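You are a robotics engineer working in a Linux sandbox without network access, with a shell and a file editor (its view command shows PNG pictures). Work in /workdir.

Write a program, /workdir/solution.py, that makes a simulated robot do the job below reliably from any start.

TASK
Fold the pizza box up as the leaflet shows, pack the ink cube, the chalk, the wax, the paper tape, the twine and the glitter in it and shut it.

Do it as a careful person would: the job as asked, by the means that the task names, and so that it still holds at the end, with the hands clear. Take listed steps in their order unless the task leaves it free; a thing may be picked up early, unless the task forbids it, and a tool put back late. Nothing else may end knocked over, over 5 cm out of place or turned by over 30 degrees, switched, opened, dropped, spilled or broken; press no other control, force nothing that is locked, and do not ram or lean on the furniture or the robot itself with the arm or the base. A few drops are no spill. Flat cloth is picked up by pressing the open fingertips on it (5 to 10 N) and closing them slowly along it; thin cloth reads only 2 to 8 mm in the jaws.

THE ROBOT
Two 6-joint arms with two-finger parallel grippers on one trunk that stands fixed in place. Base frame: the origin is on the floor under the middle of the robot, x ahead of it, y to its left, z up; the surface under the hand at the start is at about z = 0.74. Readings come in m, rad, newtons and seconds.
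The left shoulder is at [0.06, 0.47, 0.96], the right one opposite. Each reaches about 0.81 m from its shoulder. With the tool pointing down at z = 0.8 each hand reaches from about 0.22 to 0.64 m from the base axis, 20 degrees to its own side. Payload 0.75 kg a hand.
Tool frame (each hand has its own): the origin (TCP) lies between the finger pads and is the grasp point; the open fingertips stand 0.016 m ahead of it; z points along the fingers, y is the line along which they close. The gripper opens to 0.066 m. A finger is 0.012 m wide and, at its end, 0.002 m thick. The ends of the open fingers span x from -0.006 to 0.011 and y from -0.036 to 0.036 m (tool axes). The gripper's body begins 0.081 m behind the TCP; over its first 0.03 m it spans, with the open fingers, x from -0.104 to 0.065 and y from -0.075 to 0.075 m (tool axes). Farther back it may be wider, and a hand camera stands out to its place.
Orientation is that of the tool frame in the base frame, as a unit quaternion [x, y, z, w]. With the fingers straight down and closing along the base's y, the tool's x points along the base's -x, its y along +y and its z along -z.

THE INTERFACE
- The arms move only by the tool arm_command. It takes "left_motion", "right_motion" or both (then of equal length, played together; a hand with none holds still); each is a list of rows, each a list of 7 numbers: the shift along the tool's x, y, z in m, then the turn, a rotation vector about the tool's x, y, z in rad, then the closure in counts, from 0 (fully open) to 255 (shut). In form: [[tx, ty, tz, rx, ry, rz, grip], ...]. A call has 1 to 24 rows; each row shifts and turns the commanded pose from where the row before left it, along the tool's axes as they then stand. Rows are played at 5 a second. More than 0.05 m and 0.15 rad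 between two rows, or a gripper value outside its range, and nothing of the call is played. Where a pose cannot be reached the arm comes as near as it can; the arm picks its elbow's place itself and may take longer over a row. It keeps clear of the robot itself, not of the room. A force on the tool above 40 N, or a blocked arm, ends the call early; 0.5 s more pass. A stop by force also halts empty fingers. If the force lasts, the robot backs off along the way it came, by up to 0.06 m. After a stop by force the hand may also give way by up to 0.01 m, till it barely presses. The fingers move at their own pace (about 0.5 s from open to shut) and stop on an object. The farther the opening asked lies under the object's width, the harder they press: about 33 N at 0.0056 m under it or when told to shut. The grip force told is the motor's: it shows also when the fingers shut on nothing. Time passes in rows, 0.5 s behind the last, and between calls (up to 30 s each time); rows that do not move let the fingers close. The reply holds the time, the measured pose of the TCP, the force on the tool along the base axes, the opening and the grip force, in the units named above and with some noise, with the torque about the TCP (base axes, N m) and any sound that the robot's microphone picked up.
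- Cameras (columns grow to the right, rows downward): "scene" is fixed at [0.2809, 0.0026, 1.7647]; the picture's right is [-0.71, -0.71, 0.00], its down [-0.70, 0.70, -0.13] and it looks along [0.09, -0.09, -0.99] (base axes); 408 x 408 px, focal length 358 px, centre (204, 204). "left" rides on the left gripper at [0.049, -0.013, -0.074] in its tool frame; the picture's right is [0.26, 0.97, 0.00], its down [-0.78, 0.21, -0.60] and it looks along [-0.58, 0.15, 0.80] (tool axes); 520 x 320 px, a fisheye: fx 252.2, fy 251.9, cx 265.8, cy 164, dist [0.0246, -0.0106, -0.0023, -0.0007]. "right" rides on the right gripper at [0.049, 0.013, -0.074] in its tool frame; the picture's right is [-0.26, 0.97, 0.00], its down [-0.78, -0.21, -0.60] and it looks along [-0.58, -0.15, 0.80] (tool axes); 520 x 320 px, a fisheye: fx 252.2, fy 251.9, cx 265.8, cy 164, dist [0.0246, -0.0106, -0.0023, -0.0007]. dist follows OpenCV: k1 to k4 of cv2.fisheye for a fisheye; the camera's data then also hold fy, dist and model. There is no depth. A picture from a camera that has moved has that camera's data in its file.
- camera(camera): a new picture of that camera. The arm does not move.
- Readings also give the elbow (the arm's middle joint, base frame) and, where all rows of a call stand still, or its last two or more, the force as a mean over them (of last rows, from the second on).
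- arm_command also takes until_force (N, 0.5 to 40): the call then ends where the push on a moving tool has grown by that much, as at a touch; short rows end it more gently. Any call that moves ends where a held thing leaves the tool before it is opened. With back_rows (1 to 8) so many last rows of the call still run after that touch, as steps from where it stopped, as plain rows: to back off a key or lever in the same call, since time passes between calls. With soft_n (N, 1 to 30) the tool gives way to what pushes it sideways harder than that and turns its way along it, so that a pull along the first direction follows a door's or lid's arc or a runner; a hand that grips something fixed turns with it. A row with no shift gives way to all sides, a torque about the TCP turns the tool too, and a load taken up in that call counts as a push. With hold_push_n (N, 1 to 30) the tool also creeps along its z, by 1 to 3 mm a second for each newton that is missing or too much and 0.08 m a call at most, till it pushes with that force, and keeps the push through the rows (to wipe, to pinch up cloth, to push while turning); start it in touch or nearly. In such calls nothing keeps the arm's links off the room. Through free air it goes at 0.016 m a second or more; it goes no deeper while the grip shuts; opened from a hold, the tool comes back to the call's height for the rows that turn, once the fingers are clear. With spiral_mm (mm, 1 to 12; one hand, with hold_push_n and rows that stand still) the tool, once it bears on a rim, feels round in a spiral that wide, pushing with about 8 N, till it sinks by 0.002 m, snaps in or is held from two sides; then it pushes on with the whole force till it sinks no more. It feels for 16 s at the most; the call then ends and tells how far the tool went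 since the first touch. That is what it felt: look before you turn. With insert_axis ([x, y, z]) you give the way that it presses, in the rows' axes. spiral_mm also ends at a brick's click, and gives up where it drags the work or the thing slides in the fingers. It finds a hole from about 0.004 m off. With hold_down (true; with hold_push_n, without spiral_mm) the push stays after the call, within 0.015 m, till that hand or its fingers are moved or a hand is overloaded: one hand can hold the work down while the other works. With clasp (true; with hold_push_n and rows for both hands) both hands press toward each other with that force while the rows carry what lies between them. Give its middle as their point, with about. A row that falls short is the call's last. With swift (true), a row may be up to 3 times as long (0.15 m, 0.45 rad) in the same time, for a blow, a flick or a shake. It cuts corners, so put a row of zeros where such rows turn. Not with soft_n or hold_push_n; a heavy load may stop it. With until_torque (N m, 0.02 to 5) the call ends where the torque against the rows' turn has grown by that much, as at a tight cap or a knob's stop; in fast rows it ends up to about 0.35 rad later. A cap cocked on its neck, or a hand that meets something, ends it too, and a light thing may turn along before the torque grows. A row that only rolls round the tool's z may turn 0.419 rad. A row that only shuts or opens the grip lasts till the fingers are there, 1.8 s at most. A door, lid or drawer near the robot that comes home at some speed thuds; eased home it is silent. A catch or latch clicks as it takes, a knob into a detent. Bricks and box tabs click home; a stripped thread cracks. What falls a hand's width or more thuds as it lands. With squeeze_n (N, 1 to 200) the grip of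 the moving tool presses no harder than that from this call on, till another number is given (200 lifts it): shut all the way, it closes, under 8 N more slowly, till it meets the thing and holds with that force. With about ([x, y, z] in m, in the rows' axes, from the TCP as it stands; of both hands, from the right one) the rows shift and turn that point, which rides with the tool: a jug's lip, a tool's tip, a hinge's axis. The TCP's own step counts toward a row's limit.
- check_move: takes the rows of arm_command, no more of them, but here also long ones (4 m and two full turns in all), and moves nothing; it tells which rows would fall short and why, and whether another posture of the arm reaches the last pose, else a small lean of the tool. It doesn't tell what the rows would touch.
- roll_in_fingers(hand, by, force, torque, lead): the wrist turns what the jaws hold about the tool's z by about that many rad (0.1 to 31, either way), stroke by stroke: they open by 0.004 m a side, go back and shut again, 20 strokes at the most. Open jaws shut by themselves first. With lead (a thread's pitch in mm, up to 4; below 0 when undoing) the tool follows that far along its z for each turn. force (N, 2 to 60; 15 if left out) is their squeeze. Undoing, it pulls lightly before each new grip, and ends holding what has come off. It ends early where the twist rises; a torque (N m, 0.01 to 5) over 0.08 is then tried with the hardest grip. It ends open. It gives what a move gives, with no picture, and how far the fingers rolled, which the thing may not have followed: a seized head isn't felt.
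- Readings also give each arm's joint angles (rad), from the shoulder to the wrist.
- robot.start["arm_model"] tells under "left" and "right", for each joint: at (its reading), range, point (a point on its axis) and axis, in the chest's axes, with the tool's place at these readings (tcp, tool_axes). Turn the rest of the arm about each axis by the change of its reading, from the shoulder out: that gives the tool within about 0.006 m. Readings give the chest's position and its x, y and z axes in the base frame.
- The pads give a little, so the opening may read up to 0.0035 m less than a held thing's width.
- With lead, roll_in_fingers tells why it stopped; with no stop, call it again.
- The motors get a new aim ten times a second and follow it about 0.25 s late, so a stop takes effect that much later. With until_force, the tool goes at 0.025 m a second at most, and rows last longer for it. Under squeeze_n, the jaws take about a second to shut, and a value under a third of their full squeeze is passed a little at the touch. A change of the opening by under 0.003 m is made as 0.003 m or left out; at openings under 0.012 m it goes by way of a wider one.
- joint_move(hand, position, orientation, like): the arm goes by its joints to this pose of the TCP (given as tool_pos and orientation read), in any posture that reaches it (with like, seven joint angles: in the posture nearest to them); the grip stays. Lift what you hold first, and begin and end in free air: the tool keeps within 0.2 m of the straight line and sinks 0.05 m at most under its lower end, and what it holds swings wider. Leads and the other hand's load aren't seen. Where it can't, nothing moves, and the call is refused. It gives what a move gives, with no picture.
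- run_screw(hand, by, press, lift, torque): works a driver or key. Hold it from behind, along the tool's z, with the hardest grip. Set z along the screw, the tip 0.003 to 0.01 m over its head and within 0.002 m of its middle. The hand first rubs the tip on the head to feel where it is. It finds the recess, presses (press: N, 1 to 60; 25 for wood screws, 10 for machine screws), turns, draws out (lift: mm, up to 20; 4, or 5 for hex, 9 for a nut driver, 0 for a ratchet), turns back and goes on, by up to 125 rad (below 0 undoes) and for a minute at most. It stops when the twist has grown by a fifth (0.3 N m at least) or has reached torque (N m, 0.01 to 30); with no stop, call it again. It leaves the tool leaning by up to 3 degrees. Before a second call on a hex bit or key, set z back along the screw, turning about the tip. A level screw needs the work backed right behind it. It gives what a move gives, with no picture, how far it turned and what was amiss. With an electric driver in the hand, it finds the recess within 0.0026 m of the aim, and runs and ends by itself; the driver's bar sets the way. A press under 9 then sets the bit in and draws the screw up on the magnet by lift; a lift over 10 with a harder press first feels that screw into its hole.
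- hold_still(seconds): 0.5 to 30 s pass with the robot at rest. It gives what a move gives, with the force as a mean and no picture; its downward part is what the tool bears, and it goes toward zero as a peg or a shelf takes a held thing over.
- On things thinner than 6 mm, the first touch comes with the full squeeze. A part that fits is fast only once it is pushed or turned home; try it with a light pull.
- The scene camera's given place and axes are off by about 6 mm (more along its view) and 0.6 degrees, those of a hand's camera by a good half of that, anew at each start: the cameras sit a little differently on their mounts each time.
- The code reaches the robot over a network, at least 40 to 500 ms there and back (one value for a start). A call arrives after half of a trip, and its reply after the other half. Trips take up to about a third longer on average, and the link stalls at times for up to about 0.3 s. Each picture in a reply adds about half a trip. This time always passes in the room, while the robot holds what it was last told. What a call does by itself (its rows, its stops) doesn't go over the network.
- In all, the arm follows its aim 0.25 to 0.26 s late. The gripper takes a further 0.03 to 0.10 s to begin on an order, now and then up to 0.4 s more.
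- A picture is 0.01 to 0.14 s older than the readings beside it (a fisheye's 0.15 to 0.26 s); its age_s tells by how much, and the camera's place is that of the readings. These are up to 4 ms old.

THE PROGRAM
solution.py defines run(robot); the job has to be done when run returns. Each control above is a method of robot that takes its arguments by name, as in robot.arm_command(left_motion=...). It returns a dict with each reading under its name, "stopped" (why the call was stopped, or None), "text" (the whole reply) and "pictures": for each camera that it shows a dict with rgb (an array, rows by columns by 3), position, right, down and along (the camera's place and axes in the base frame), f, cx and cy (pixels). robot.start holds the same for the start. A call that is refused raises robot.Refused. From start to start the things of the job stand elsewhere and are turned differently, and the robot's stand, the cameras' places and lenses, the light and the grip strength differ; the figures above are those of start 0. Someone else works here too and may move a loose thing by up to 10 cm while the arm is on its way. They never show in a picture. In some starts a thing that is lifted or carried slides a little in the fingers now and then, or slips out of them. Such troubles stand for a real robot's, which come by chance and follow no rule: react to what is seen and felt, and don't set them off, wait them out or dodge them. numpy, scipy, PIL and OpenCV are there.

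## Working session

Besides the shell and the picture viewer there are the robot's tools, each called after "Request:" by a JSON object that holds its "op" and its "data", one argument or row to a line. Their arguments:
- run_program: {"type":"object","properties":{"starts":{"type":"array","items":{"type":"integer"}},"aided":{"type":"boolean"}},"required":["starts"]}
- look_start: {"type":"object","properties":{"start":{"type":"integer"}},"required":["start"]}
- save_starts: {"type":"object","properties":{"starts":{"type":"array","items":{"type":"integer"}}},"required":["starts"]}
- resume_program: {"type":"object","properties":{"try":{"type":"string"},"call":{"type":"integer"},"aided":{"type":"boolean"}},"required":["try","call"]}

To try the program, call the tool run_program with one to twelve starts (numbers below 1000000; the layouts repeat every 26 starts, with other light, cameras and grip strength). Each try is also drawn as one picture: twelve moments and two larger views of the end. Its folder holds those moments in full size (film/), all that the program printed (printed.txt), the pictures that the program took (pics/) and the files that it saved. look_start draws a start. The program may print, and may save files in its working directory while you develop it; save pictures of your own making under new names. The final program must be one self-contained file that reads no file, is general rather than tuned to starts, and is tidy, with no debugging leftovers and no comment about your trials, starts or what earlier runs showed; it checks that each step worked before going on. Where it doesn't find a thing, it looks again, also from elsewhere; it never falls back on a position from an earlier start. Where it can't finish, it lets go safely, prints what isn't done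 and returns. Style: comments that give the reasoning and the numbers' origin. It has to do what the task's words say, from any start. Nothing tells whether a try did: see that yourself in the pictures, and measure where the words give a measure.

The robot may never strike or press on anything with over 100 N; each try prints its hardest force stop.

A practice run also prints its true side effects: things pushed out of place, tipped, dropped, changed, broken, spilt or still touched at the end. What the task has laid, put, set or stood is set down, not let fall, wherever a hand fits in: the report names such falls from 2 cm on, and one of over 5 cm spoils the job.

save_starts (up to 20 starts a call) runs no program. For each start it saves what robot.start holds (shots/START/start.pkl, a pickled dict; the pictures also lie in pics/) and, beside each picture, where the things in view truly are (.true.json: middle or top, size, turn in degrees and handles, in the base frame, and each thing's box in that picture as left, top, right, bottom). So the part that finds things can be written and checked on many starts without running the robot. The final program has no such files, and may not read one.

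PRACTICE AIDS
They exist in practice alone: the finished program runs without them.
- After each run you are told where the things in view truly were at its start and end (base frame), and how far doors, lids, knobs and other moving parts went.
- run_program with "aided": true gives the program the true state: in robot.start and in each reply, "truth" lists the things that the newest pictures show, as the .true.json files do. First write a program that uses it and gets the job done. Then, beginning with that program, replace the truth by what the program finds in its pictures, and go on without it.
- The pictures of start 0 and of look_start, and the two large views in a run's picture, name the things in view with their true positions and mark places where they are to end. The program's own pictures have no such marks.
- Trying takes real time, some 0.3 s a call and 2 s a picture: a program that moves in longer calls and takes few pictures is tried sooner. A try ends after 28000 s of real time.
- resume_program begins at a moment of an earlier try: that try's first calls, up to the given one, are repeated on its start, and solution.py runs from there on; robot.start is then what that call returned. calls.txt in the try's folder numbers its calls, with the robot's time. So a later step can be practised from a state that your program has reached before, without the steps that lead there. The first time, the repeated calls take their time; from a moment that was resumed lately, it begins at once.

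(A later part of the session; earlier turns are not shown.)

```bash
cd /workdir; ls; wc -l src/*.py dbg.py ex/*.py; cat runs/033_start0/printed.txt | tail -80
```

```text
__pycache__
an1.py
an2.py
an3.py
an4.py
an5.py
an6.py
an7.py
boxm.py
cam0.py
ex
fits.pkl
kin.py
lay.py
lib0.py
mk.sh
mont.py
old
pics
runs
shots
solution.py
src
start0
t_ik.py
t_lay.py
t_plan.py
v
   68 src/10_geom.py
  150 src/20_arm.py
   83 src/25_hull.py
  148 src/30_box.py
  279 src/40_vision.py
   76 src/50_hands.py
  131 src/60_strokes.py
  130 src/70_job.py
  132 src/80_fold.py
  115 src/dbg.py
   18 ex/c0.py
   35 ex/e1.py
   28 ex/e2.py
   33 ex/e3.py
   24 ex/e4.py
   17 ex/f1.py
   10 ex/f2.py
   16 ex/f3.py
   22 ex/s1.py
 1515 total
plan side+ 0.74 {'name': 'side+', 'length': 39.0, 'radius': 31.0, 'station': 0, 'sideways': 0, 'flip': 1} (np.float64(0.0), np.float64(-28.5))
[33] edge 4.6 35.5 [-6.2 24.1 -1.3] [ 0.5 -9.5 26.1] | T: {'side+': 3} [362. -17.  -6.   0.]
[34] lift side+ 6.0 5.0 0.0 [ 2.4 14.  -7.7] [ 1.7 -9.7 25.7] | T: {'side+': 5} [363. -18.  -6.   0.]
[35] lift side+ 10.0 5.6 0.0 [ 3.6 13.2 -9.6] [  0.3 -10.3  26.2] | T: {'side+': 6} [363. -18.  -6.   0.]
[36] lift side+ 14.0 8.4 0.0 [  4.7  10.8 -10.3] [ 1.2 -9.4 26.5] | T: {'side+': 8} [364. -18.  -6.   0.]
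[37] lift side+ 18.0 11.7 0.0 [  6.6  10.1 -10.1] [ 0.1 -9.9 26.2] | T: {'side+': 12} [364. -18.  -7.   0.]
[38] lift side+ 22.0 14.7 0.0 [  5.3  10.5 -11. ] [ 0.  -7.9 25.6] | T: {'side+': 15} [364. -18.  -7.   0.]
[39] lift side+ 26.0 16.1 0.0 [  4.   12.1 -10.7] [-0.3 -9.2 26.5] | T: {'side+': 16} [364. -18.  -7.   0.]
[40] lift side+ 30.0 24.2 0.0 [ 3.4 11.3 -7.4] [-0.6 -8.5 26.5] | T: {'side+': 24} [364. -18.  -7.   0.]
[43] set 6.8 | T: {'side+': 8} [364. -18.  -7.   0.]
[45] flap side+ asked 125.0 got 128.0 35.5 | T: {'side+': 126} [365. -20.  -8.   0.]
[46] flap side+ asked 141.0 got 139.4 34.4 | T: {'side+': 137, 'back ear+': -5, 'front ear+': -5} [365. -20.  -8.   0.]
[47] flap side+ asked 145.6 got 144.0 34.1 | T: {'side+': 142, 'back ear+': -16, 'front ear+': -16} [365. -20.  -8.   0.]
[50] rest | T: {'side+': 82, 'back ear+': -7, 'front ear+': -7} [365. -20.  -8.   0.]
plan side- 1.07 {'name': 'side-', 'length': 39.0, 'radius': 31.0, 'station': 0, 'sideways': 0, 'flip': 1} (np.float64(0.0), np.float64(13.5))
[60] edge 1.9 36.4 [ -7.3 -22.3  -4.9] [ 5.4  6.7 26.7] | T: {'side+': 82, 'back ear+': -7, 'front ear+': -7} [366. -20.  -7.   0.]
[61] lift side- 6.0 1.3 0.0 [ -3.9 -19.7  -9.8] [ 5.6  7.3 26.8] | T: {'side+': 82, 'back ear+': -7, 'front ear+': -7} [367. -18.  -6.   0.]
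[62] lift side- 10.0 2.6 0.0 [ -6.4 -22.1 -11.8] [ 5.7  8.5 25.9] | T: {'side-': 3, 'side+': 82, 'back ear+': -7, 'front ear+': -7} [367. -18.  -6.   0.]
[63] lift side- 14.0 6.0 0.0 [ -7.2 -23.  -10.5] [ 5.   7.9 27.4] | T: {'side-': 6, 'side+': 82, 'back ear+': -7, 'front ear+': -7} [367. -18.  -6.   0.]
[64] lift side- 18.0 10.1 0.0 [  0.  -15.6  -9.1] [ 2.2 10.9 26.1] | T: {'side-': 11, 'side+': 82, 'back ear+': -7, 'front ear+': -7} [368. -17.  -6.   0.]
[65] lift side- 22.0 14.7 0.0 [ -4.6 -18.6  -9.8] [ 2.8 10.4 25.9] | T: {'side-': 15, 'side+': 82, 'back ear+': -7, 'front ear+': -7} [368. -17.  -5.   0.]
[66] lift side- 26.0 16.7 0.0 [ -1.7 -16.1  -9.5] [ 1.6 10.1 27.3] | T: {'side-': 17, 'side+': 82, 'back ear+': -7, 'front ear+': -7} [368. -17.  -5.   0.]
[67] lift side- 30.0 21.2 0.0 [ -4.  -18.5  -7.1] [ 2.4 10.4 27.3] | T: {'side-': 21, 'side+': 82, 'back ear+': -7, 'front ear+': -7} [368. -17.  -5.   0.]
[68] lift side- 34.0 28.7 0.0 [ -1.9 -14.8  -3.8] [ 3.1  8.3 26.4] | T: {'side-': 29, 'side+': 82, 'back ear+': -7, 'front ear+': -7} [368. -17.  -5.   0.]
[71] set 11.4 | T: {'side-': 13, 'side+': 82, 'back ear+': -7, 'front ear+': -7} [368. -17.  -5.   0.]
[73] flap side- asked 125.0 got 131.9 38.1 | T: {'side-': 129, 'side+': 82, 'back ear+': -7, 'front ear+': -7} [370. -15.  -4.   0.]
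[74] flap side- asked 137.1 got 138.1 37.6 | T: {'side-': 135, 'side+': 82, 'back ear+': -7, 'front ear+': -7} [370. -15.  -4.   0.]
[75] flap side- asked 143.0 got 141.4 37.5 | T: {'side-': 138, 'side+': 82, 'front ear-': -7, 'back ear-': -7, 'back ear+': -7, 'front ear+': -7} [370. -15.  -4.   0.]
[78] rest | T: {'side+': 82, 'side-': 80, 'back ear+': -7, 'front ear+': -7} [370. -15.  -4.   0.]
checkpoint sides call 78
plan front ear- 0.57 0.0 (np.float64(0.0), np.float64(13.5))
[82] ear front ear- off by [1.8 2.2 3.9] | T: {'front ear-': 150, 'side-': 76, 'side+': 82, 'back ear+': -7, 'front ear+': -7} [369. -15.  -4.   0.]
[85] rest | T: {'front ear-': 78, 'side+': 82, 'back ear+': -7, 'front ear+': -7} [369. -15.  -4.   0.]
plan back ear- 0.41 0.0 (-25, 40)
[95] ear back ear- off by [0.7 0.4 2.1] | T: {'back ear-': 153, 'side-': 81, 'side+': 82, 'front ear+': -7} [367. -13.  -5.   0.]
[98] rest | T: {'side+': 82, 'back ear-': 61, 'front ear+': -7} [367. -13.  -5.   0.]
plan front ear+ 0.6 0.0 (25, -40)
   !! call 108 arm_command stopped: stopped in row 16 (left hand): the force on the tool passed its limit at 40 N (the readings are from after the stop); the commanded pose is now the measured one
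Traceback (most recent call last):
  File "solution.py", line 1323, in run
    W.fold_ear(e + m)
    ~~~~~~~~~~^^^^^^^
  File "solution.py", line 1170, in fold_ear
    hands.follow({arm: [stroke.aim(box, a, 1.0) for a in np.arange(start - 10, end + 1, 7.5)]})
    ~~~~~~~~~~~~^^^^^^^^^^^^^^^^^^^^^^^^^^^^^^^^^^^^^^^^^^^^^^^^^^^^^^^^^^^^^^^^^^^^^^^^^^^^^^^
  File "solution.py", line 796, in follow
    raise Failed(f"the move was stopped: {reply['stopped'] or 'out of reach'}")
devsol.Failed: the move was stopped: stopped in row 16 (left hand): the force on the tool passed its limit at 40 N (the readings are from after the stop); the commanded pose is now the measured onewc: dbg.py: No such file or directory
```

```bash
cd /workdir; cat src/10_geom.py src/20_arm.py src/25_hull.py
```

```text
from collections import namedtuple
from functools import lru_cache
from itertools import product

import cv2
import numpy as np
from scipy.spatial.transform import Rotation

MM = 0.001
UP = np.array([0.0, 0.0, 1.0])
TABLE_Z = 0.74                       # from the robot's description


class Failed(Exception):
    """A step could not be done."""


# ---------------------------------------------------------------- geometry

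def turn(v):
    """Rotation matrix of a rotation vector."""
    angle = np.sqrt(v[0] * v[0] + v[1] * v[1] + v[2] * v[2])
    return turns(np.asarray(v) / angle, angle) if angle > 1e-12 else np.eye(3)


def turns(axis, angles):
    """Rotation matrices about one unit axis."""
    k = np.array([[0, -axis[2], axis[1]], [axis[2], 0, -axis[0]], [-axis[1], axis[0], 0]])
    angles = np.asarray(angles)[..., None, None]
    return np.eye(3) + np.sin(angles) * k + (1 - np.cos(angles)) * (k @ k)


def turn_of(R):
    return Rotation.from_matrix(R).as_rotvec()


def about(axis, degrees):
    return turns(axis, np.radians(degrees))


def unit(v):
    return np.asarray(v, float) / np.linalg.norm(v)


def wrap(angle, period=360.0):
    return (angle + period / 2) % period - period / 2


def bearing(v):
    """Compass direction of a vector: degrees from the base's x toward its y."""
    return np.degrees(np.arctan2(v[1], v[0]))


def toward(degrees):
    return np.array([np.cos(np.radians(degrees)), np.sin(np.radians(degrees)), 0.0])


def attitude(heading, lean, back):
    """Tool axes for fingers that lean `lean` degrees from straight down, tips toward the compass direction
    `heading`. Stood upright again, the tool's back (-x, the side away from the camera) would face `back`."""
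    return about(toward(heading - 90), lean) @ about(UP, back) @ np.diag([-1.0, 1.0, -1.0])


def block(low, high, step):
    """Points on the faces of an axis-aligned block."""
    ticks = [np.linspace(a, b, int(np.ceil((b - a) / step)) + 1) for a, b in zip(low, high)]
    points = np.stack(np.meshgrid(*ticks), -1).reshape(-1, 3)
    return points[((points == low) | (points == high)).any(1)]


# ---------------------------------------------------------------- arms

TIP = np.array([3.5, 0.0, 16.0]) * MM    # middle of the fingertips' edge in the tool frame
OPEN = 0.066
JOINTS = [0, 1, 3, 4, 5, 6]              # the third of the seven readings is a joint that does not exist
# The servo stops short of its aim by its friction and hangs below it by the arm's weight. Both were fitted to steps
# in free air: rad, and rad for each N m of weight, with three masses (kg) at the elbow, the wrist and the gripper.
MASSES = np.array([0.6, 0.8, 1.0])
FRICTION = np.array([2.4, 2.5, 4.0, 3.4, 4.0, 3.3]) * 1e-3
FRICTION_BY_WEIGHT = np.array([0.0, 1.2, 0.8, 0.0, 0.0, 0.0]) * 1e-3
SAG_BY_WEIGHT = np.array([0.0, 2.1, 1.65, 0.0, 0.0, 0.0]) * 1e-3
STIFFNESS = np.array([80.0, 160.0, 120.0, 35.0, 40.0, 20.0])   # N m/rad, from pushes on the table

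# Where the middle of the fingertips is to be, the tool's axes, the opening, and the force (N) to push with there.
Aim = namedtuple("Aim", "p R width push", defaults=[None])


class Chain:
    """Kinematics of one arm, from the model that the robot gives: a turret, two links and a ball wrist."""

    def __init__(self, model, chest, chest_axes):
        frame = np.array(chest_axes).T
        self.low, self.high = np.array(model["range"])[JOINTS].T
        self.points = np.array(model["point"])[JOINTS] @ frame.T + chest
        self.axes = np.array([frame @ unit(a) for a in np.array(model["axis"])[JOINTS]])
        self.tcp = frame @ model["tcp"] + chest
        self.tool = frame @ Rotation.from_matrix(np.array(model["tool_axes"]).T).as_matrix()
        self.tcp, self.tool, self.points, self.axes = self.links(-np.array(model["at"])[JOINTS], np.zeros(3))
        self.shoulder, elbow, wrist = self.points[[1, 2, 4]]
        self.wrist_in_tool = self.tool.T @ (wrist - self.tcp) - TIP
        self.down = -np.sign(self.axes[0, 2]) * self.axes[0]
        self.ahead = np.cross(self.down, self.axes[1])
        # The two links as complex numbers in the arm's plane: real part outward, imaginary part downward.
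        plane = self.ahead + 1j * self.down
        self.upper, self.fore = (elbow - self.shoulder) @ plane, (wrist - elbow) @ plane

    def links(self, q, point=TIP):
        """For joint angles (..., 6): a point of the tool, the tool's axes, and each joint's point and axis."""
        R, t, points, axes = np.broadcast_to(np.eye(3), q.shape[:-1] + (3, 3)), 0.0, [], []
        for i in range(6):
            points.append(R @ self.points[i] + t)
            axes.append(R @ self.axes[i])
            R = R @ turns(self.axes[i], q[..., i])
            t = points[i] - R @ self.points[i]
        tool = R @ self.tool
        return R @ self.tcp + t + tool @ point, tool, np.stack(points, -2), np.stack(axes, -2)

    def jacobian(self, q, point=TIP):
        p, _, points, axes = self.links(q, point)
        return np.cross(axes, p - points).T

    def weight(self, q):
        """The torque of the arm's own weight on each joint."""
        p, R, points, axes = self.links(q)
        masses = np.array([points[2], points[4], p - 0.14 * R[:, 2]])
        carried = np.arange(6) < np.array([[2], [4], [6]])
        return -9.8 * MASSES @ (np.cross(axes, masses[:, None] - points)[..., 2] * carried)

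    def solve(self, p, R):
        """Joint angles, elbow up and wrist bent down, for poses of the fingertips; and the room (m; 1 rad counts as
        0.1 m) that is left to the arm's reach, its joint limits and the straight wrist."""
        wrist = p + R @ self.wrist_in_tool - self.shoulder
        ahead, aside = wrist @ self.ahead, wrist @ np.cross(self.axes[0], self.ahead)
        target = np.hypot(ahead, aside) + 1j * (wrist @ self.down)
        a, b = abs(self.upper), abs(self.fore)
        bend = np.arccos(np.clip((abs(target) ** 2 - a * a - b * b) / (2 * a * b), -1, 1))
        q1, q3 = np.arctan2(aside, ahead), bend - np.angle(self.fore / self.upper)
        q2 = np.angle(target / (self.upper + self.fore * np.exp(1j * q3)))
        arm = turns(self.axes[0], q1) @ turns(self.axes[1], q2 + q3)
        basis = np.array([np.cross(self.axes[4], self.axes[3]), self.axes[4], self.axes[3]])
        M = basis @ np.swapaxes(arm, -1, -2) @ R @ self.tool.T @ basis.T
        q = np.stack([q1, q2, q3, np.arctan2(M[..., 1, 2], M[..., 0, 2]), np.arccos(np.clip(M[..., 2, 2], -1, 1)),
                      np.arctan2(M[..., 2, 1], -M[..., 2, 0]) * np.sign(self.axes[5] @ self.axes[3])], -1)
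        limits = np.minimum(np.minimum(q - self.low, self.high - q).min(-1) - 0.12, q[..., 4] - 0.2)
        return q, np.minimum(a + b - 0.008 - abs(target), 0.1 * limits)


class Arm:
    """One arm. Poses are those of the fingertips, as they truly lie."""

    def __init__(self, name, start):
        self.name = name
        self.side = 1 if name == "left" else -1
        self.chain = Chain(start["arm_model"][name], start["chest position"], start["chest axes"])
        self.offset = np.zeros(6)              # true joint angles minus their readings
        self.width = OPEN
        self.read(start)
        self.restart(self.q)

    def restart(self, q):
        self.wanted = q.copy()                 # the readings that the last aim asks for
        self.way = np.zeros(6)                 # which way each joint last moved
        self.command = self.drive(None)        # joint angles of the pose that the robot was last told
        self.in_step = False                   # whether those are known exactly

    def drive(self, push):
        """The command that holds the wanted angles against weight and friction and pushes with a force."""
        weight = self.chain.weight(self.wanted)
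        command = self.wanted - SAG_BY_WEIGHT * weight + self.way * (FRICTION + FRICTION_BY_WEIGHT * np.abs(weight))
        return command if push is None else command + self.chain.jacobian(self.wanted).T @ push / STIFFNESS

    def read(self, reply):
        q = np.array(reply[self.name + "_joint angles"])[JOINTS]
        # The joint readings are rounded to 1 mrad; the position reading is finer.
        at, J = self.chain.links(q, np.zeros(3))[0], self.chain.jacobian(q, np.zeros(3))
        self.q = q + J.T @ np.linalg.solve(J @ J.T + 0.02 * np.eye(3), reply[self.name + "_tool_pos"] - at)
        self.opening = reply[self.name + "_opening"]
        self.force = np.array(reply[self.name + "_wrist_force"])

    @property
    def now(self):
        return Aim(*self.chain.links(self.q + self.offset)[:2], self.opening)

    @property
    def goal(self):
        return Aim(*self.chain.links(self.wanted + self.offset)[:2], self.width)

    def solve(self, aims):
        """Joint angles for a list of aims and the least room that they leave."""
        q, room = self.chain.solve(np.array([a.p for a in aims]), np.array([a.R for a in aims]))
        flips = len(q) > 1 and np.abs(np.diff(q, axis=0)).max() > 3.0       # a joint would pass its stop
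        return q, -1.0 if flips else room.min()

    def commands(self, aims):
        """Joint commands and openings that make the soft joints follow the aims and push as they ask."""
        if aims[0].p is None:                  # stay, and only change the push
            return [(self.drive(aim.push), aim.width) for aim in aims]
        postures, room = self.solve(aims)
        if room < -0.007:
            raise Failed(f"the {self.name} hand cannot reach {np.round(aims[-1].p, 3)}")
        there, out = self.wanted, []
        for q, aim in zip(postures, aims):
            self.wanted, self.width = q - self.offset, aim.width
            moves = np.abs(self.wanted - there) > 0.001
            self.way = np.where(moves, np.sign(self.wanted - there), self.way)
            there = np.where(moves, self.wanted, there)
            out.append((self.drive(aim.push), aim.width))
        return out

    def step(self, command):
        """The shift and turn, in the tool's axes, from the last command to this one."""
        p, R, _, _ = self.chain.links(np.array([self.command, command]), np.zeros(3))
        return R[0].T @ (p[1] - p[0]), turn_of(R[0].T @ R[1])

    def row(self, command, width):
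        shift, rotation = self.step(command)
        self.command = command
        return [*map(float, shift), *map(float, rotation), int(round(255 * np.clip(1 - width / OPEN, 0, 1)))]


# ---------------------------------------------------------------- room

# The gripper's outline (mm; h is the height behind the fingertips), felt out with check_move at the base plate.
FINGER_H = np.array([0.0, 16, 36, 56, 66, 90]) * MM
FINGER_THICK = np.array([2.0, 8.5, 16.5, 24, 25.5, 28.5]) * MM
FINGER_FRONT = np.array([5.2, 8.5, 11.5, 17.5, 24.5, 28.5]) * MM
FINGER_BACK = np.array([5.2, 10.5, 18, 25.5, 29, 30]) * MM
# Rail, motor and wrist, hand camera, and the block on the tool's back: lowest and highest corner (x, y, h).
BODY = np.array([[(-32, -75, 92), (32, 75, 130)], [(-36, -36, 100), (36, 36, 250)],
                 [(25, -28, 88), (62, 28, 135)], [(-119, -26, 110), (-30, 26, 175)]]) * MM
BODY_POINTS = np.vstack([block(low, high, 0.035) for low, high in BODY])
FOREARM = 0.04
# The base plate overhangs the table; the robot refuses to come nearer to it than this.
PLATE_X, PLATE_Z = 0.176, 0.837
PLATE_EDGE = np.array([(PLATE_X, y, PLATE_Z) for y in np.arange(-0.5, 0.5, 0.008)])
FLIP = np.array([1, 1, -1])


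@lru_cache(maxsize=200)
def finger_points(width, height=FINGER_H[-1], count=10):
    """Points on the fingers' edges up to this height behind their tips (tool axes, from the middle of the tips)."""
    h = np.linspace(0, height, count)
    xs = (np.interp(h, FINGER_H, FINGER_FRONT), -np.interp(h, FINGER_H, FINGER_BACK))
    ys = (width / 2 + 0 * h, width / 2 + np.interp(h, FINGER_H, FINGER_THICK))
    return np.vstack([np.c_[x, side * y, -h] for x, y, side in product(xs, ys, (1, -1))])


def hand_points(aim):
    return aim.p + np.vstack([finger_points(aim.width), BODY_POINTS * FLIP]) @ aim.R.T


def arm_points(arm, aims):
    """Points on the hand and the forearm at these aims."""
    joints = arm.chain.links(arm.solve(aims)[0])[2]
    ring = np.vstack([np.eye(3), -np.eye(3)]) * FOREARM
    forearm = [j[4] + (j[2] - j[4]) * s + ring for j in joints for s in np.linspace(0, 0.6, 6)]
    return np.vstack([hand_points(aim) for aim in aims] + forearm)


def hand_gap(aim, points):
    """About how far the nearest of the points stays from the hand; below 0 inside it."""
    local = (points - aim.p) @ aim.R * FLIP
    local = local[(np.abs(local - [-0.03, 0, 0.125]) < [0.13, 0.115, 0.165]).all(1)]
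    if not len(local):
        return 0.04
    x, y, h = local[:, 0], np.abs(local[:, 1]) - aim.width / 2, local[:, 2]
    finger = np.max([x - np.interp(h, FINGER_H, FINGER_FRONT), -x - np.interp(h, FINGER_H, FINGER_BACK),
                     -y, y - np.interp(h, FINGER_H, FINGER_THICK), -h, h - FINGER_H[-1]], 0)
    body = np.maximum(BODY[:, 0, None] - local, local - BODY[:, 1, None]).max(-1)
    return min(finger.min(), body.min(), 0.04)


def crowding(arm, aims, obstacles, far):
    """How tight it gets for an arm along the aims: 0 with all the room it wants, over 3 where it would touch or not
    reach. Obstacles are pairs of points and the room wanted to them; the leaflet leans back from x = far."""
    postures, room = arm.solve(aims)
    if room < 0:
        return 10 - 100 * room
    own = np.array([hand_points(aim) for aim in aims])
    x, z = own[..., 0], own[..., 2]
    shares = [room / 0.015, np.maximum(x - PLATE_X, z - PLATE_Z).min() / 0.008,
              (far + 0.25 * (z - TABLE_Z) - x).min() / 0.01, (z[:, -len(BODY_POINTS):].min() - TABLE_Z) / 0.02]
    joints = arm.chain.links(postures)[2]
    for points, wanted in [(PLATE_EDGE, 0.008)] + obstacles:
        gap = min(hand_gap(aim, points) for aim in aims)
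        high = points[points[:, 2] > TABLE_Z + 0.06]
        for elbow, wrist in joints[:, [2, 4]] if len(high) else []:
            along = np.clip((high - wrist) @ (elbow - wrist) / np.sum((elbow - wrist) ** 2), 0, 1)
            gap = min(gap, np.linalg.norm(high - wrist - np.outer(along, elbow - wrist), axis=1).min() - FOREARM)
        shares.append(gap / wanted)
    return np.sum(np.maximum(0, 1 - np.array(shares)) ** 2) + 2 * (min(shares) < 0)


def cheapest(options, cost, count=1):
    """The best few (total, option) of pairs (price, option), where cost(option) >= 0 adds to the price."""
    best = []
    for price, option in sorted(options, key=lambda pair: pair[0]):
        if len(best) == count and price >= best[-1][0]:
            break
        best = sorted(best + [(price + cost(option), option)], key=lambda pair: pair[0])[:count]
    return best
```

```bash
cd /workdir; cat src/30_box.py src/40_vision.py
```

```text
# ---------------------------------------------------------------- the box

# The blank in its own frame (mm): origin in the middle of the floor panel, x toward the lid, y to the left.
# Measured from pictures of the flat blank. "+" is the left part of a pair, "-" the right one.
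CARD = 3 * MM
HALF_X, HALF_Y, WALL = 69.0, 86.5, 39.0


def _both(half):
    return half + _mirror(half)


def _mirror(outline):
    return [(x, -y) for x, y in outline[::-1]]


def _panels():
    """Name: (parent, a point of the crease, its axis, outline)."""
    panels = {"floor": (None, None, None, _both([(-69, 86.5), (69, 86.5)])),
              "front": ("floor", (-69, 0), (0, 1), _both([(-108, 86), (-69, 86)])),
              "top": ("front", (-108, 0), (0, 1), _both([(-115, 84), (-108, 84)])),
              "inner": ("top", (-115, 0), (0, 1),
                        _both([(-152, 31), (-155, 33), (-155, 63), (-152, 65), (-152, 81), (-115, 84)])),
              "back": ("floor", (69, 0), (0, -1), _both([(69, 86), (108, 86)])),
              "lid": ("back", (108, 0), (0, -1), _both([(108, 82.5), (237, 82.5)])),
              "flap": ("lid", (237, 0), (0, -1), _both([(237, 76), (268, 66)]))}
    for sign, mark, shape in ((1, "+", list), (-1, "-", _mirror)):
        panels["side" + mark] = ("floor", (0, sign * 86.5), (sign, 0),
                                 shape([(-65.5, 86.5), (65.5, 86.5), (65.5, 125.5), (-65.5, 125.5)]))
        panels["front ear" + mark] = ("side" + mark, (-65.5, 0), (0, 1),
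                                      shape([(-65.5, 90), (-65.5, 124), (-94, 124), (-116, 114), (-116, 90)]))
        panels["back ear" + mark] = ("side" + mark, (65.5, 0), (0, -1),
                                     shape([(65.5, 90), (112.5, 90), (112.5, 114), (93, 124), (65.5, 124)]))
        panels["wing" + mark] = ("lid", (0, sign * 82.5), (sign, 0),
                                 shape([(115, 82.5), (230, 82.5), (218, 113.5), (150, 113.5), (131, 102), (120, 92)]))
    return panels


PANELS = _panels()
NAMES = list(PANELS)
CREASES = NAMES[1:]


def panel_frames(angles):
    """Where each panel lies in the box frame (z = 0 in the middle of the floor's card) at these crease angles."""
    frames = {"floor": (np.eye(3), np.zeros(3))}
    for name in CREASES:
        parent, point, axis, _ = PANELS[name]
        r = turn(np.radians(angles[name]) * np.array([*axis, 0.0]))
        c = np.array([*point, 0.0]) * MM
        R, t = frames[parent]
        frames[name] = (R @ r, t + R @ (c - r @ c))
    return frames


def _along_outline(name, step, phase):
    """Points on a panel's outline and the outline's direction there."""
    corners = np.array([(*c, 0.0) for c in PANELS[name][3]])
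    points, ways = [], []
    for a, b in zip(corners, np.roll(corners, -1, 0)):
        count = max(1, int(np.linalg.norm(b - a) / step))
        for s in (np.arange(count) + phase) / count:
            points.append((a + (b - a) * s) * MM)
            ways.append(unit(b - a))
    return np.array(points), np.array(ways)


def _over_face(name):
    """Points all over a panel."""
    corners = np.float32(PANELS[name][3])
    grid = product(*(np.arange(a, b, 10) for a, b in zip(corners.min(0), corners.max(0))))
    inside = [(x * MM, y * MM, 0) for x, y in grid if cv2.pointPolygonTest(corners, (x, y), True) > 4]
    return np.vstack([_along_outline(name, 5, 0.0)[0], np.reshape(inside, (-1, 3))])


def carried_by(name):
    """A panel and all that hang on it."""
    return [name] + [part for child in CREASES if PANELS[child][0] == name for part in carried_by(child)]


FACES = {name: _over_face(name) for name in NAMES}
RINGS = {name: _along_outline(name, 10, 0.0)[0] for name in NAMES}
_rims = [_along_outline(name, 4, 0.5) for name in NAMES]
RIM_POINTS = np.vstack([points for points, _ in _rims])
RIM_WAYS = np.vstack([ways for _, ways in _rims])
RIM_PANEL = np.concatenate([np.full(len(points), i) for i, (points, _) in enumerate(_rims)])


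class Box:
    """The box as it is believed to lie: pose of its floor and crease angles in degrees."""

    def __init__(self, origin, axes, angles):
        self.origin, self.axes, self.angles = origin, axes, angles
        frames = panel_frames(angles)
        self.turns = np.array([axes @ frames[name][0] for name in NAMES])
        self.shifts = np.array([axes @ frames[name][1] + origin for name in NAMES])

    def place(self, points, panels):
        """Points of the flat blank, each on its panel, in the base frame."""
        return np.einsum("nij,nj->ni", self.turns[panels], points) + self.shifts[panels]

    def on(self, name, points):
        i = NAMES.index(name)
        return np.asarray(points) @ self.turns[i].T + self.shifts[i]

    def bent(self, changes):
        return Box(self.origin, self.axes, {**self.angles, **changes})

    def standing(self, names=NAMES):
        """Points on these panels that stand off the table."""
        points = np.vstack([self.on(name, FACES[name]) for name in names])
        return points[points[:, 2] > TABLE_Z + 2 * CARD]

    def at(self, x, y, z):
        """A point given in mm in the box frame, z counted from the table."""
        return self.origin + self.axes @ np.array([x * MM, y * MM, z * MM - CARD / 2])

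    def local(self, p):
        return ((np.asarray(p) - self.origin) @ self.axes + [0, 0, CARD / 2]) / MM

    @property
    def yaw(self):
        return np.degrees(np.arctan2(self.axes[1, 0], self.axes[0, 0]))


class Crease:
    """A crease's own axes: along it, out over its flap as that lay flat, and up from the panel it hangs on."""

    def __init__(self, box, name):
        parent, point, axis, _ = PANELS[name]
        frame = box.turns[NAMES.index(parent)]
        self.origin = box.on(parent, np.array([*point, 0]) * MM)
        self.axis, self.along, self.up = frame @ [*axis, 0], frame @ np.abs([*axis, 0]), frame[:, 2]
        self.out = np.cross(self.up, self.axis)

    def way(self, degrees):
        return np.cos(np.radians(degrees)) * self.out + np.sin(np.radians(degrees)) * self.up

    def face(self, station, radius, degrees):
        """A point on the flap's outer face (mm along the crease and away from it) at this angle."""
        return self.origin + (station * self.along + radius * self.way(degrees)) * MM + self.way(degrees - 90) * CARD / 2

    def angle(self, point):
        """The flap's angle when its outer face passes through the point."""
        u, v = (point - self.origin) @ self.out, (point - self.origin) @ self.up
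        return wrap(np.degrees(np.arctan2(v, u) + np.arcsin(min(1, CARD / 2 / np.hypot(u, v)))) - 90) + 90


# ---------------------------------------------------------------- pictures

class View:
    """A camera's lens, place and axes (columns: right, down, along)."""

    def __init__(self, picture, position=None, axes=None):
        self.picture = picture
        self.shape = picture["rgb"].shape[:2]
        self.position = np.array(picture["position"]) if position is None else position
        self.axes = np.array([picture[k] for k in ("right", "down", "along")]).T if axes is None else axes

    def project(self, points):
        c, d = self.picture, (points - self.position) @ self.axes
        x, y, z = d[..., 0], d[..., 1], d[..., 2]
        if c.get("model") != "fisheye":
            return np.stack([c["cx"] + c["f"] * x / z, c["cy"] + c["f"] * y / z], -1)
        r = np.hypot(x, y) + 1e-12
        t = np.arctan2(r, z)
        t2, k = np.minimum(t * t, 2.5), c["dist"]
        scale = t * (1 + t2 * (k[0] + t2 * (k[1] + t2 * (k[2] + t2 * k[3])))) / r
        return np.stack([c["cx"] + c["f"] * scale * x, c["cy"] + c["fy"] * scale * y], -1)

    def moved(self, x):
        """The view shifted by x[:3] and turned about itself by x[3:] (base axes)."""
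        return View(self.picture, self.position + x[:3], turn(x[3:]) @ self.axes)


def sample(image, uv):
    uv = uv.astype(np.float32)
    if uv.ndim == 2:
        return sample(image, uv[:, None])[:, 0]
    return cv2.remap(image, uv[..., 0], uv[..., 1], cv2.INTER_LINEAR)


class Colours:
    """What the edge finders need of a picture. Pink card has more red and blue than green; table and wood do not."""

    def __init__(self, rgb):
        f = cv2.GaussianBlur(rgb.astype(np.float32), (0, 0), 0.7)
        red, green, blue = f[..., 0], f[..., 1], f[..., 2]
        self.light = f.mean(-1)
        self.chroma = red + blue - 2 * green
        self.pink = np.log((red + 4) * (blue + 4) / (green + 4) ** 2)


def box_mask(view, box):
    mask = np.zeros(view.shape, np.uint8)
    for name in NAMES:
        for z in (-CARD / 2, 0, CARD / 2):
            uv = view.project(box.on(name, RINGS[name] + [0, 0, z]))
            cv2.fillPoly(mask, [np.round(np.clip(uv, -2000, 2000) * 8).astype(np.int32)], 1, shift=3)
    return mask


def silhouette(view, box):
    """Points of the card's rim that show against the background: blank point, panel, pixel, outward normal."""
    mask = box_mask(view, box).astype(np.float32)
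    half = np.array([0, 0, CARD / 2])
    upper, lower, ahead = (view.project(box.place(RIM_POINTS + d, RIM_PANEL))
                           for d in (half, -half, half + RIM_WAYS * MM))
    way = ahead - upper
    way /= np.linalg.norm(way, axis=1)[:, None] + 1e-12
    found = []
    for sign in (1, -1):
        normal = sign * np.c_[way[:, 1], -way[:, 0]]
        top = ((upper - lower) * normal).sum(1) > 0
        uv = np.where(top[:, None], upper, lower)
        keep = ((sample(mask, uv + 2 * normal) < 0.2) & (sample(mask, uv + 3.5 * normal) < 0.2)
                & (sample(mask, uv - 1.5 * normal) > 0.8)
                & (uv > 4).all(1) & (uv < np.array(view.shape[::-1]) - 5).all(1))
        points = RIM_POINTS + np.outer(np.where(top, 1, -1), half)
        found.append((points[keep], RIM_PANEL[keep], uv[keep], normal[keep]))
    return [np.concatenate(part) for part in zip(*found)]


def best_peak(score, slope, steps):
    """Per row, the step of the best-scored peak of the slope, refined by a parabola; and whether there is one."""
    score = score.copy()
    score[:, 1:-1] *= (slope[:, 1:-1] >= slope[:, :-2]) & (slope[:, 1:-1] >= slope[:, 2:])
    score[:, [0, -1]] = 0
    rows, j = np.arange(len(score)), np.clip(score.argmax(1), 1, len(steps) - 2)
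    a, b, c = slope[rows, j - 1], slope[rows, j], slope[rows, j + 1]
    return steps[j] + 0.5 * np.clip(0.5 * (a - c) / (a - 2 * b + c - 1e-6), -1, 1), score[rows, j] > 0


def card_edges(colours, uv, normal, reach):
    """How far along each normal pink gives way to a background that is not a dark part of the robot."""
    steps = np.arange(-reach - 3, reach + 3.01, 0.5)
    line = uv[:, None] + steps[None, :, None] * normal[:, None]
    chroma, light, pink = (sample(m, line) for m in (colours.chroma, colours.light, colours.pink))
    slope = chroma[:, 4:-8] - chroma[:, 8:-4]
    good = ((pink[:, :-12] > 0.3) & (pink[:, 12:] < 0.25) & (slope > 8)
            & (light[:, 12:] > 0.8 * light[:, :-12]) & (light[:, :-12] > 45))
    return best_peak(good * slope / (1 + (steps[6:-6] / reach) ** 2), slope, steps[6:-6])


def _finger_rim():
    """Points and directions on the outline of the open fingers' last 2 cm as their camera sees it (tool frame)."""
    a, b = np.array([8.7, 33, 16]), np.array([-1.7, 33, 16])
    points, ways = [], []
    for p, q, count in ((a + [2.35, 13.9, -20], a, 8), (a, b, 6), (b, b + [-6.95, 1.83, -20], 8)):
        for s in np.linspace(0.18, 0.82, count):
            points += [(p + (q - p) * s) * MM * [1, side, 1] for side in (1, -1)]
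            ways += [unit(q - p) * [side, 1, side] for side in (1, -1)]
    return np.array(points), np.array(ways)


FINGER_POINTS, FINGER_WAYS = _finger_rim()


def finger_edges(colours, view, reach):
    """Where the dark fingers end in a view that is given in the tool frame: pixel, normal, found."""
    uv = view.project(FINGER_POINTS)
    way = view.project(FINGER_POINTS + FINGER_WAYS * MM) - uv
    normal = np.c_[-way[:, 1], way[:, 0]] / np.linalg.norm(way, axis=1)[:, None]
    steps = np.arange(-reach - 2, reach + 2.01, 0.5)
    light = sample(colours.light, uv[:, None] + steps[None, :, None] * normal[:, None])
    slope = light[:, 6:-2] - light[:, 2:-6]
    shift, found = best_peak(slope * (slope > 15) * (light[:, :-8] < 75), slope, steps[4:-4])
    return uv + shift[:, None] * normal, normal, found


def mount(side):
    """Place and axes of a hand's camera in the tool frame, as the robot's description gives them."""
    along = unit([-0.5765, side * 0.1523, 0.8028])
    down = unit(np.cross(along, [side * 0.2554, 0.9668, 0.0]))
    return np.array([48.5, -side * 12.8, -74.0]) * MM, np.array([np.cross(down, along), down, along]).T


# ---------------------------------------------------------------- the estimate

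class Estimate:
    """One Gaussian belief about all that is not known exactly: each arm's joint offsets, each camera's error, the
    pose of the box and its crease angles. Every picture refines all of it by the box's outline."""

    JOINT = {"left": slice(0, 6), "right": slice(6, 12)}
    CAMERA = {"left": slice(12, 18), "right": slice(18, 24), "scene": slice(24, 30)}
    POSE = slice(30, 36)                 # shift, then tilts about the base's x and y, then yaw
    ANGLES = slice(36, 36 + len(CREASES))

    def __init__(self, arms):
        self.arms = arms
        self.mean = np.zeros(self.ANGLES.stop)
        self.mean[self.POSE][2] = TABLE_Z + CARD / 2
        joints = [0.015, 0.015, 0.015, 0.04, 0.04, 0.04]
        hand_camera = [0.0035] * 3 + [0.005] * 3
        self.cov = np.diag(np.array(2 * joints + 2 * hand_camera + [0.008] * 3 + [0.011] * 3
                                    + [0.03, 0.03, 0.001, 0.002, 0.002, 0.1] + [0.005] * len(CREASES)) ** 2)

    def box(self, mean=None):
        mean = self.mean if mean is None else mean
        pose = mean[self.POSE]
        return Box(pose[:3].copy(), turn([pose[3], pose[4], 0]) @ turn(UP * pose[5]),
                   dict(zip(CREASES, np.degrees(mean[self.ANGLES]))))

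    def index(self, crease):
        return self.ANGLES.start + CREASES.index(crease)

    def forget(self, index, value, spread):
        self.mean[index] = value
        self.cov[index, :] = self.cov[:, index] = 0
        self.cov[index, index] = spread ** 2

    def expect(self, crease, degrees, spread):
        self.forget(self.index(crease), np.radians(degrees), np.radians(spread))

    def spread(self, crease):
        return np.degrees(np.sqrt(self.cov[self.index(crease), self.index(crease)]))

    def loosen(self, shift, yaw):
        """The box may have moved by about so much (m, degrees)."""
        for i, spread in ((0, shift), (1, shift), (5, np.radians(yaw))):
            self.cov[self.POSE.start + i, self.POSE.start + i] += spread ** 2

    def drift(self, arm):
        """The joints' offsets change a little with the posture."""
        part = np.arange(len(self.mean))[self.JOINT[arm.name]]
        self.cov[part, part] += 0.001 ** 2

    def view(self, camera, picture, mean=None, q=None):
        """The camera as it truly lay; for a hand's camera q are the joint readings (found from the picture)."""
        mean = self.mean if mean is None else mean
        error = mean[self.CAMERA[camera]]
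        if camera == "scene":
            return View(picture).moved(error)
        arm = self.arms[camera]
        q = self.joints_at(camera, picture) if q is None else q
        position, axes = mount(arm.side)
        p, R, _, _ = arm.chain.links(q + mean[self.JOINT[camera]], position + error[:3])
        return View(picture, p, R @ turn(error[3:]) @ axes)

    def joints_at(self, camera, picture):
        arm, given = self.arms[camera], View(picture)
        position, axes = mount(arm.side)
        tool = Rotation.from_matrix(given.axes @ axes.T).as_matrix()
        return arm.chain.solve(given.position + tool @ (TIP - position), tool)[0]

    def see_fingers(self, camera, picture):
        """Refine a hand camera's place on its mount by where it shows the wide open fingers."""
        colours, part = Colours(picture["rgb"]), self.CAMERA[camera]
        position, axes = mount(self.arms[camera].side)
        mean = self.mean.copy()

        def view(error):
            return View(picture, position + error[:3], turn(error[3:]) @ axes)

        for reach in (24, 14, 8, 5, 3):
            target, normal, found = finger_edges(colours, view(mean[part]), reach)

            def residual(error):
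                return ((view(error).project(FINGER_POINTS) - target) * normal).sum(1)[found]

            for _ in range(3):
                r = residual(mean[part])
                J = np.zeros((len(r), len(mean)))
                J[:, part] = np.transpose([residual(mean[part] + 1e-5 * e) - r for e in np.eye(6)]) / 1e-5
                mean, cov = gauss_newton(self.mean, self.cov, mean, r, J, max(0.6, reach / 5))
        if (np.abs(r) < 1).sum() < 26:
            return False
        self.mean, self.cov = mean, cov
        return True

    def see_box(self, camera, picture, reaches=(12, 8, 5, 3, 3)):
        """Fit the belief to the box's outline in a picture. Gives the share of the expected outline that was found."""
        colours, size = Colours(picture["rgb"]), len(self.mean)
        q = None if camera == "scene" else self.joints_at(camera, picture)
        # Six more unknowns hold for this picture alone: play in the joints moves the camera a little.
        play = np.array([0.0005] * 3 + [0.002] * 3) * (0.2 if camera == "scene" else 1.0)
        prior, prior_cov = np.r_[self.mean, np.zeros(6)], np.diag(np.r_[np.zeros(size), play ** 2])
        prior_cov[:size, :size] = self.cov
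        mean = prior.copy()
        own = [*range(size)[self.CAMERA[camera]], *range(size, size + 6)]
        if q is not None:
            own += range(size)[self.JOINT[camera]]

        def view(m):
            return self.view(camera, picture, m, q).moved(m[size:])

        def nudged(i):
            m = mean.copy()
            m[i] += 1e-5
            return m

        for reach in reaches:
            points, panels, uv, normal = silhouette(view(mean), self.box(mean))
            if len(points) < 10:
                return 0.0
            shift, found = card_edges(colours, uv, normal, reach)
            if found.sum() < 10:
                return 0.0
            target = (uv + shift[:, None] * normal)[found]
            points, panels, normal = points[found], panels[found], normal[found]
            for repeat in range(3):
                seen_from, places = view(mean), self.box(mean).place(points, panels)
                r = ((seen_from.project(places) - target) * normal).sum(1)
                if repeat == 0:
                    J = np.zeros((len(r), len(mean)))
                    for i in own:
                        J[:, i] = ((view(nudged(i)).project(places) - target) * normal).sum(1) - r
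                    for i in range(self.POSE.start, size):
                        there = self.box(nudged(i)).place(points, panels)
                        J[:, i] = ((seen_from.project(there) - target) * normal).sum(1) - r
                    J /= 1e-5
                mean, cov = gauss_newton(prior, prior_cov, mean, r, J, max(0.6, reach / 5))
        self.last = (view(mean), self.box(mean), target, r)
        self.mean, self.cov = mean[:size], cov[:size, :size]
        for name, arm in self.arms.items():
            arm.offset = self.mean[self.JOINT[name]].copy()
        return (np.abs(r) < 1.2).sum() / len(found)


def gauss_newton(prior, prior_cov, mean, residual, J, noise):
    """One step toward the best fit. Far residuals count little; neighbours on an edge count as a third each."""
    weight = 1 / (1 + (residual / noise) ** 2) / noise ** 2 / 3
    information = np.linalg.inv(prior_cov)
    cov = np.linalg.inv(information + J.T @ (J * weight[:, None]))
    return mean - cov @ (J.T @ (weight * residual) + information @ (mean - prior)), (cov + cov.T) / 2
```

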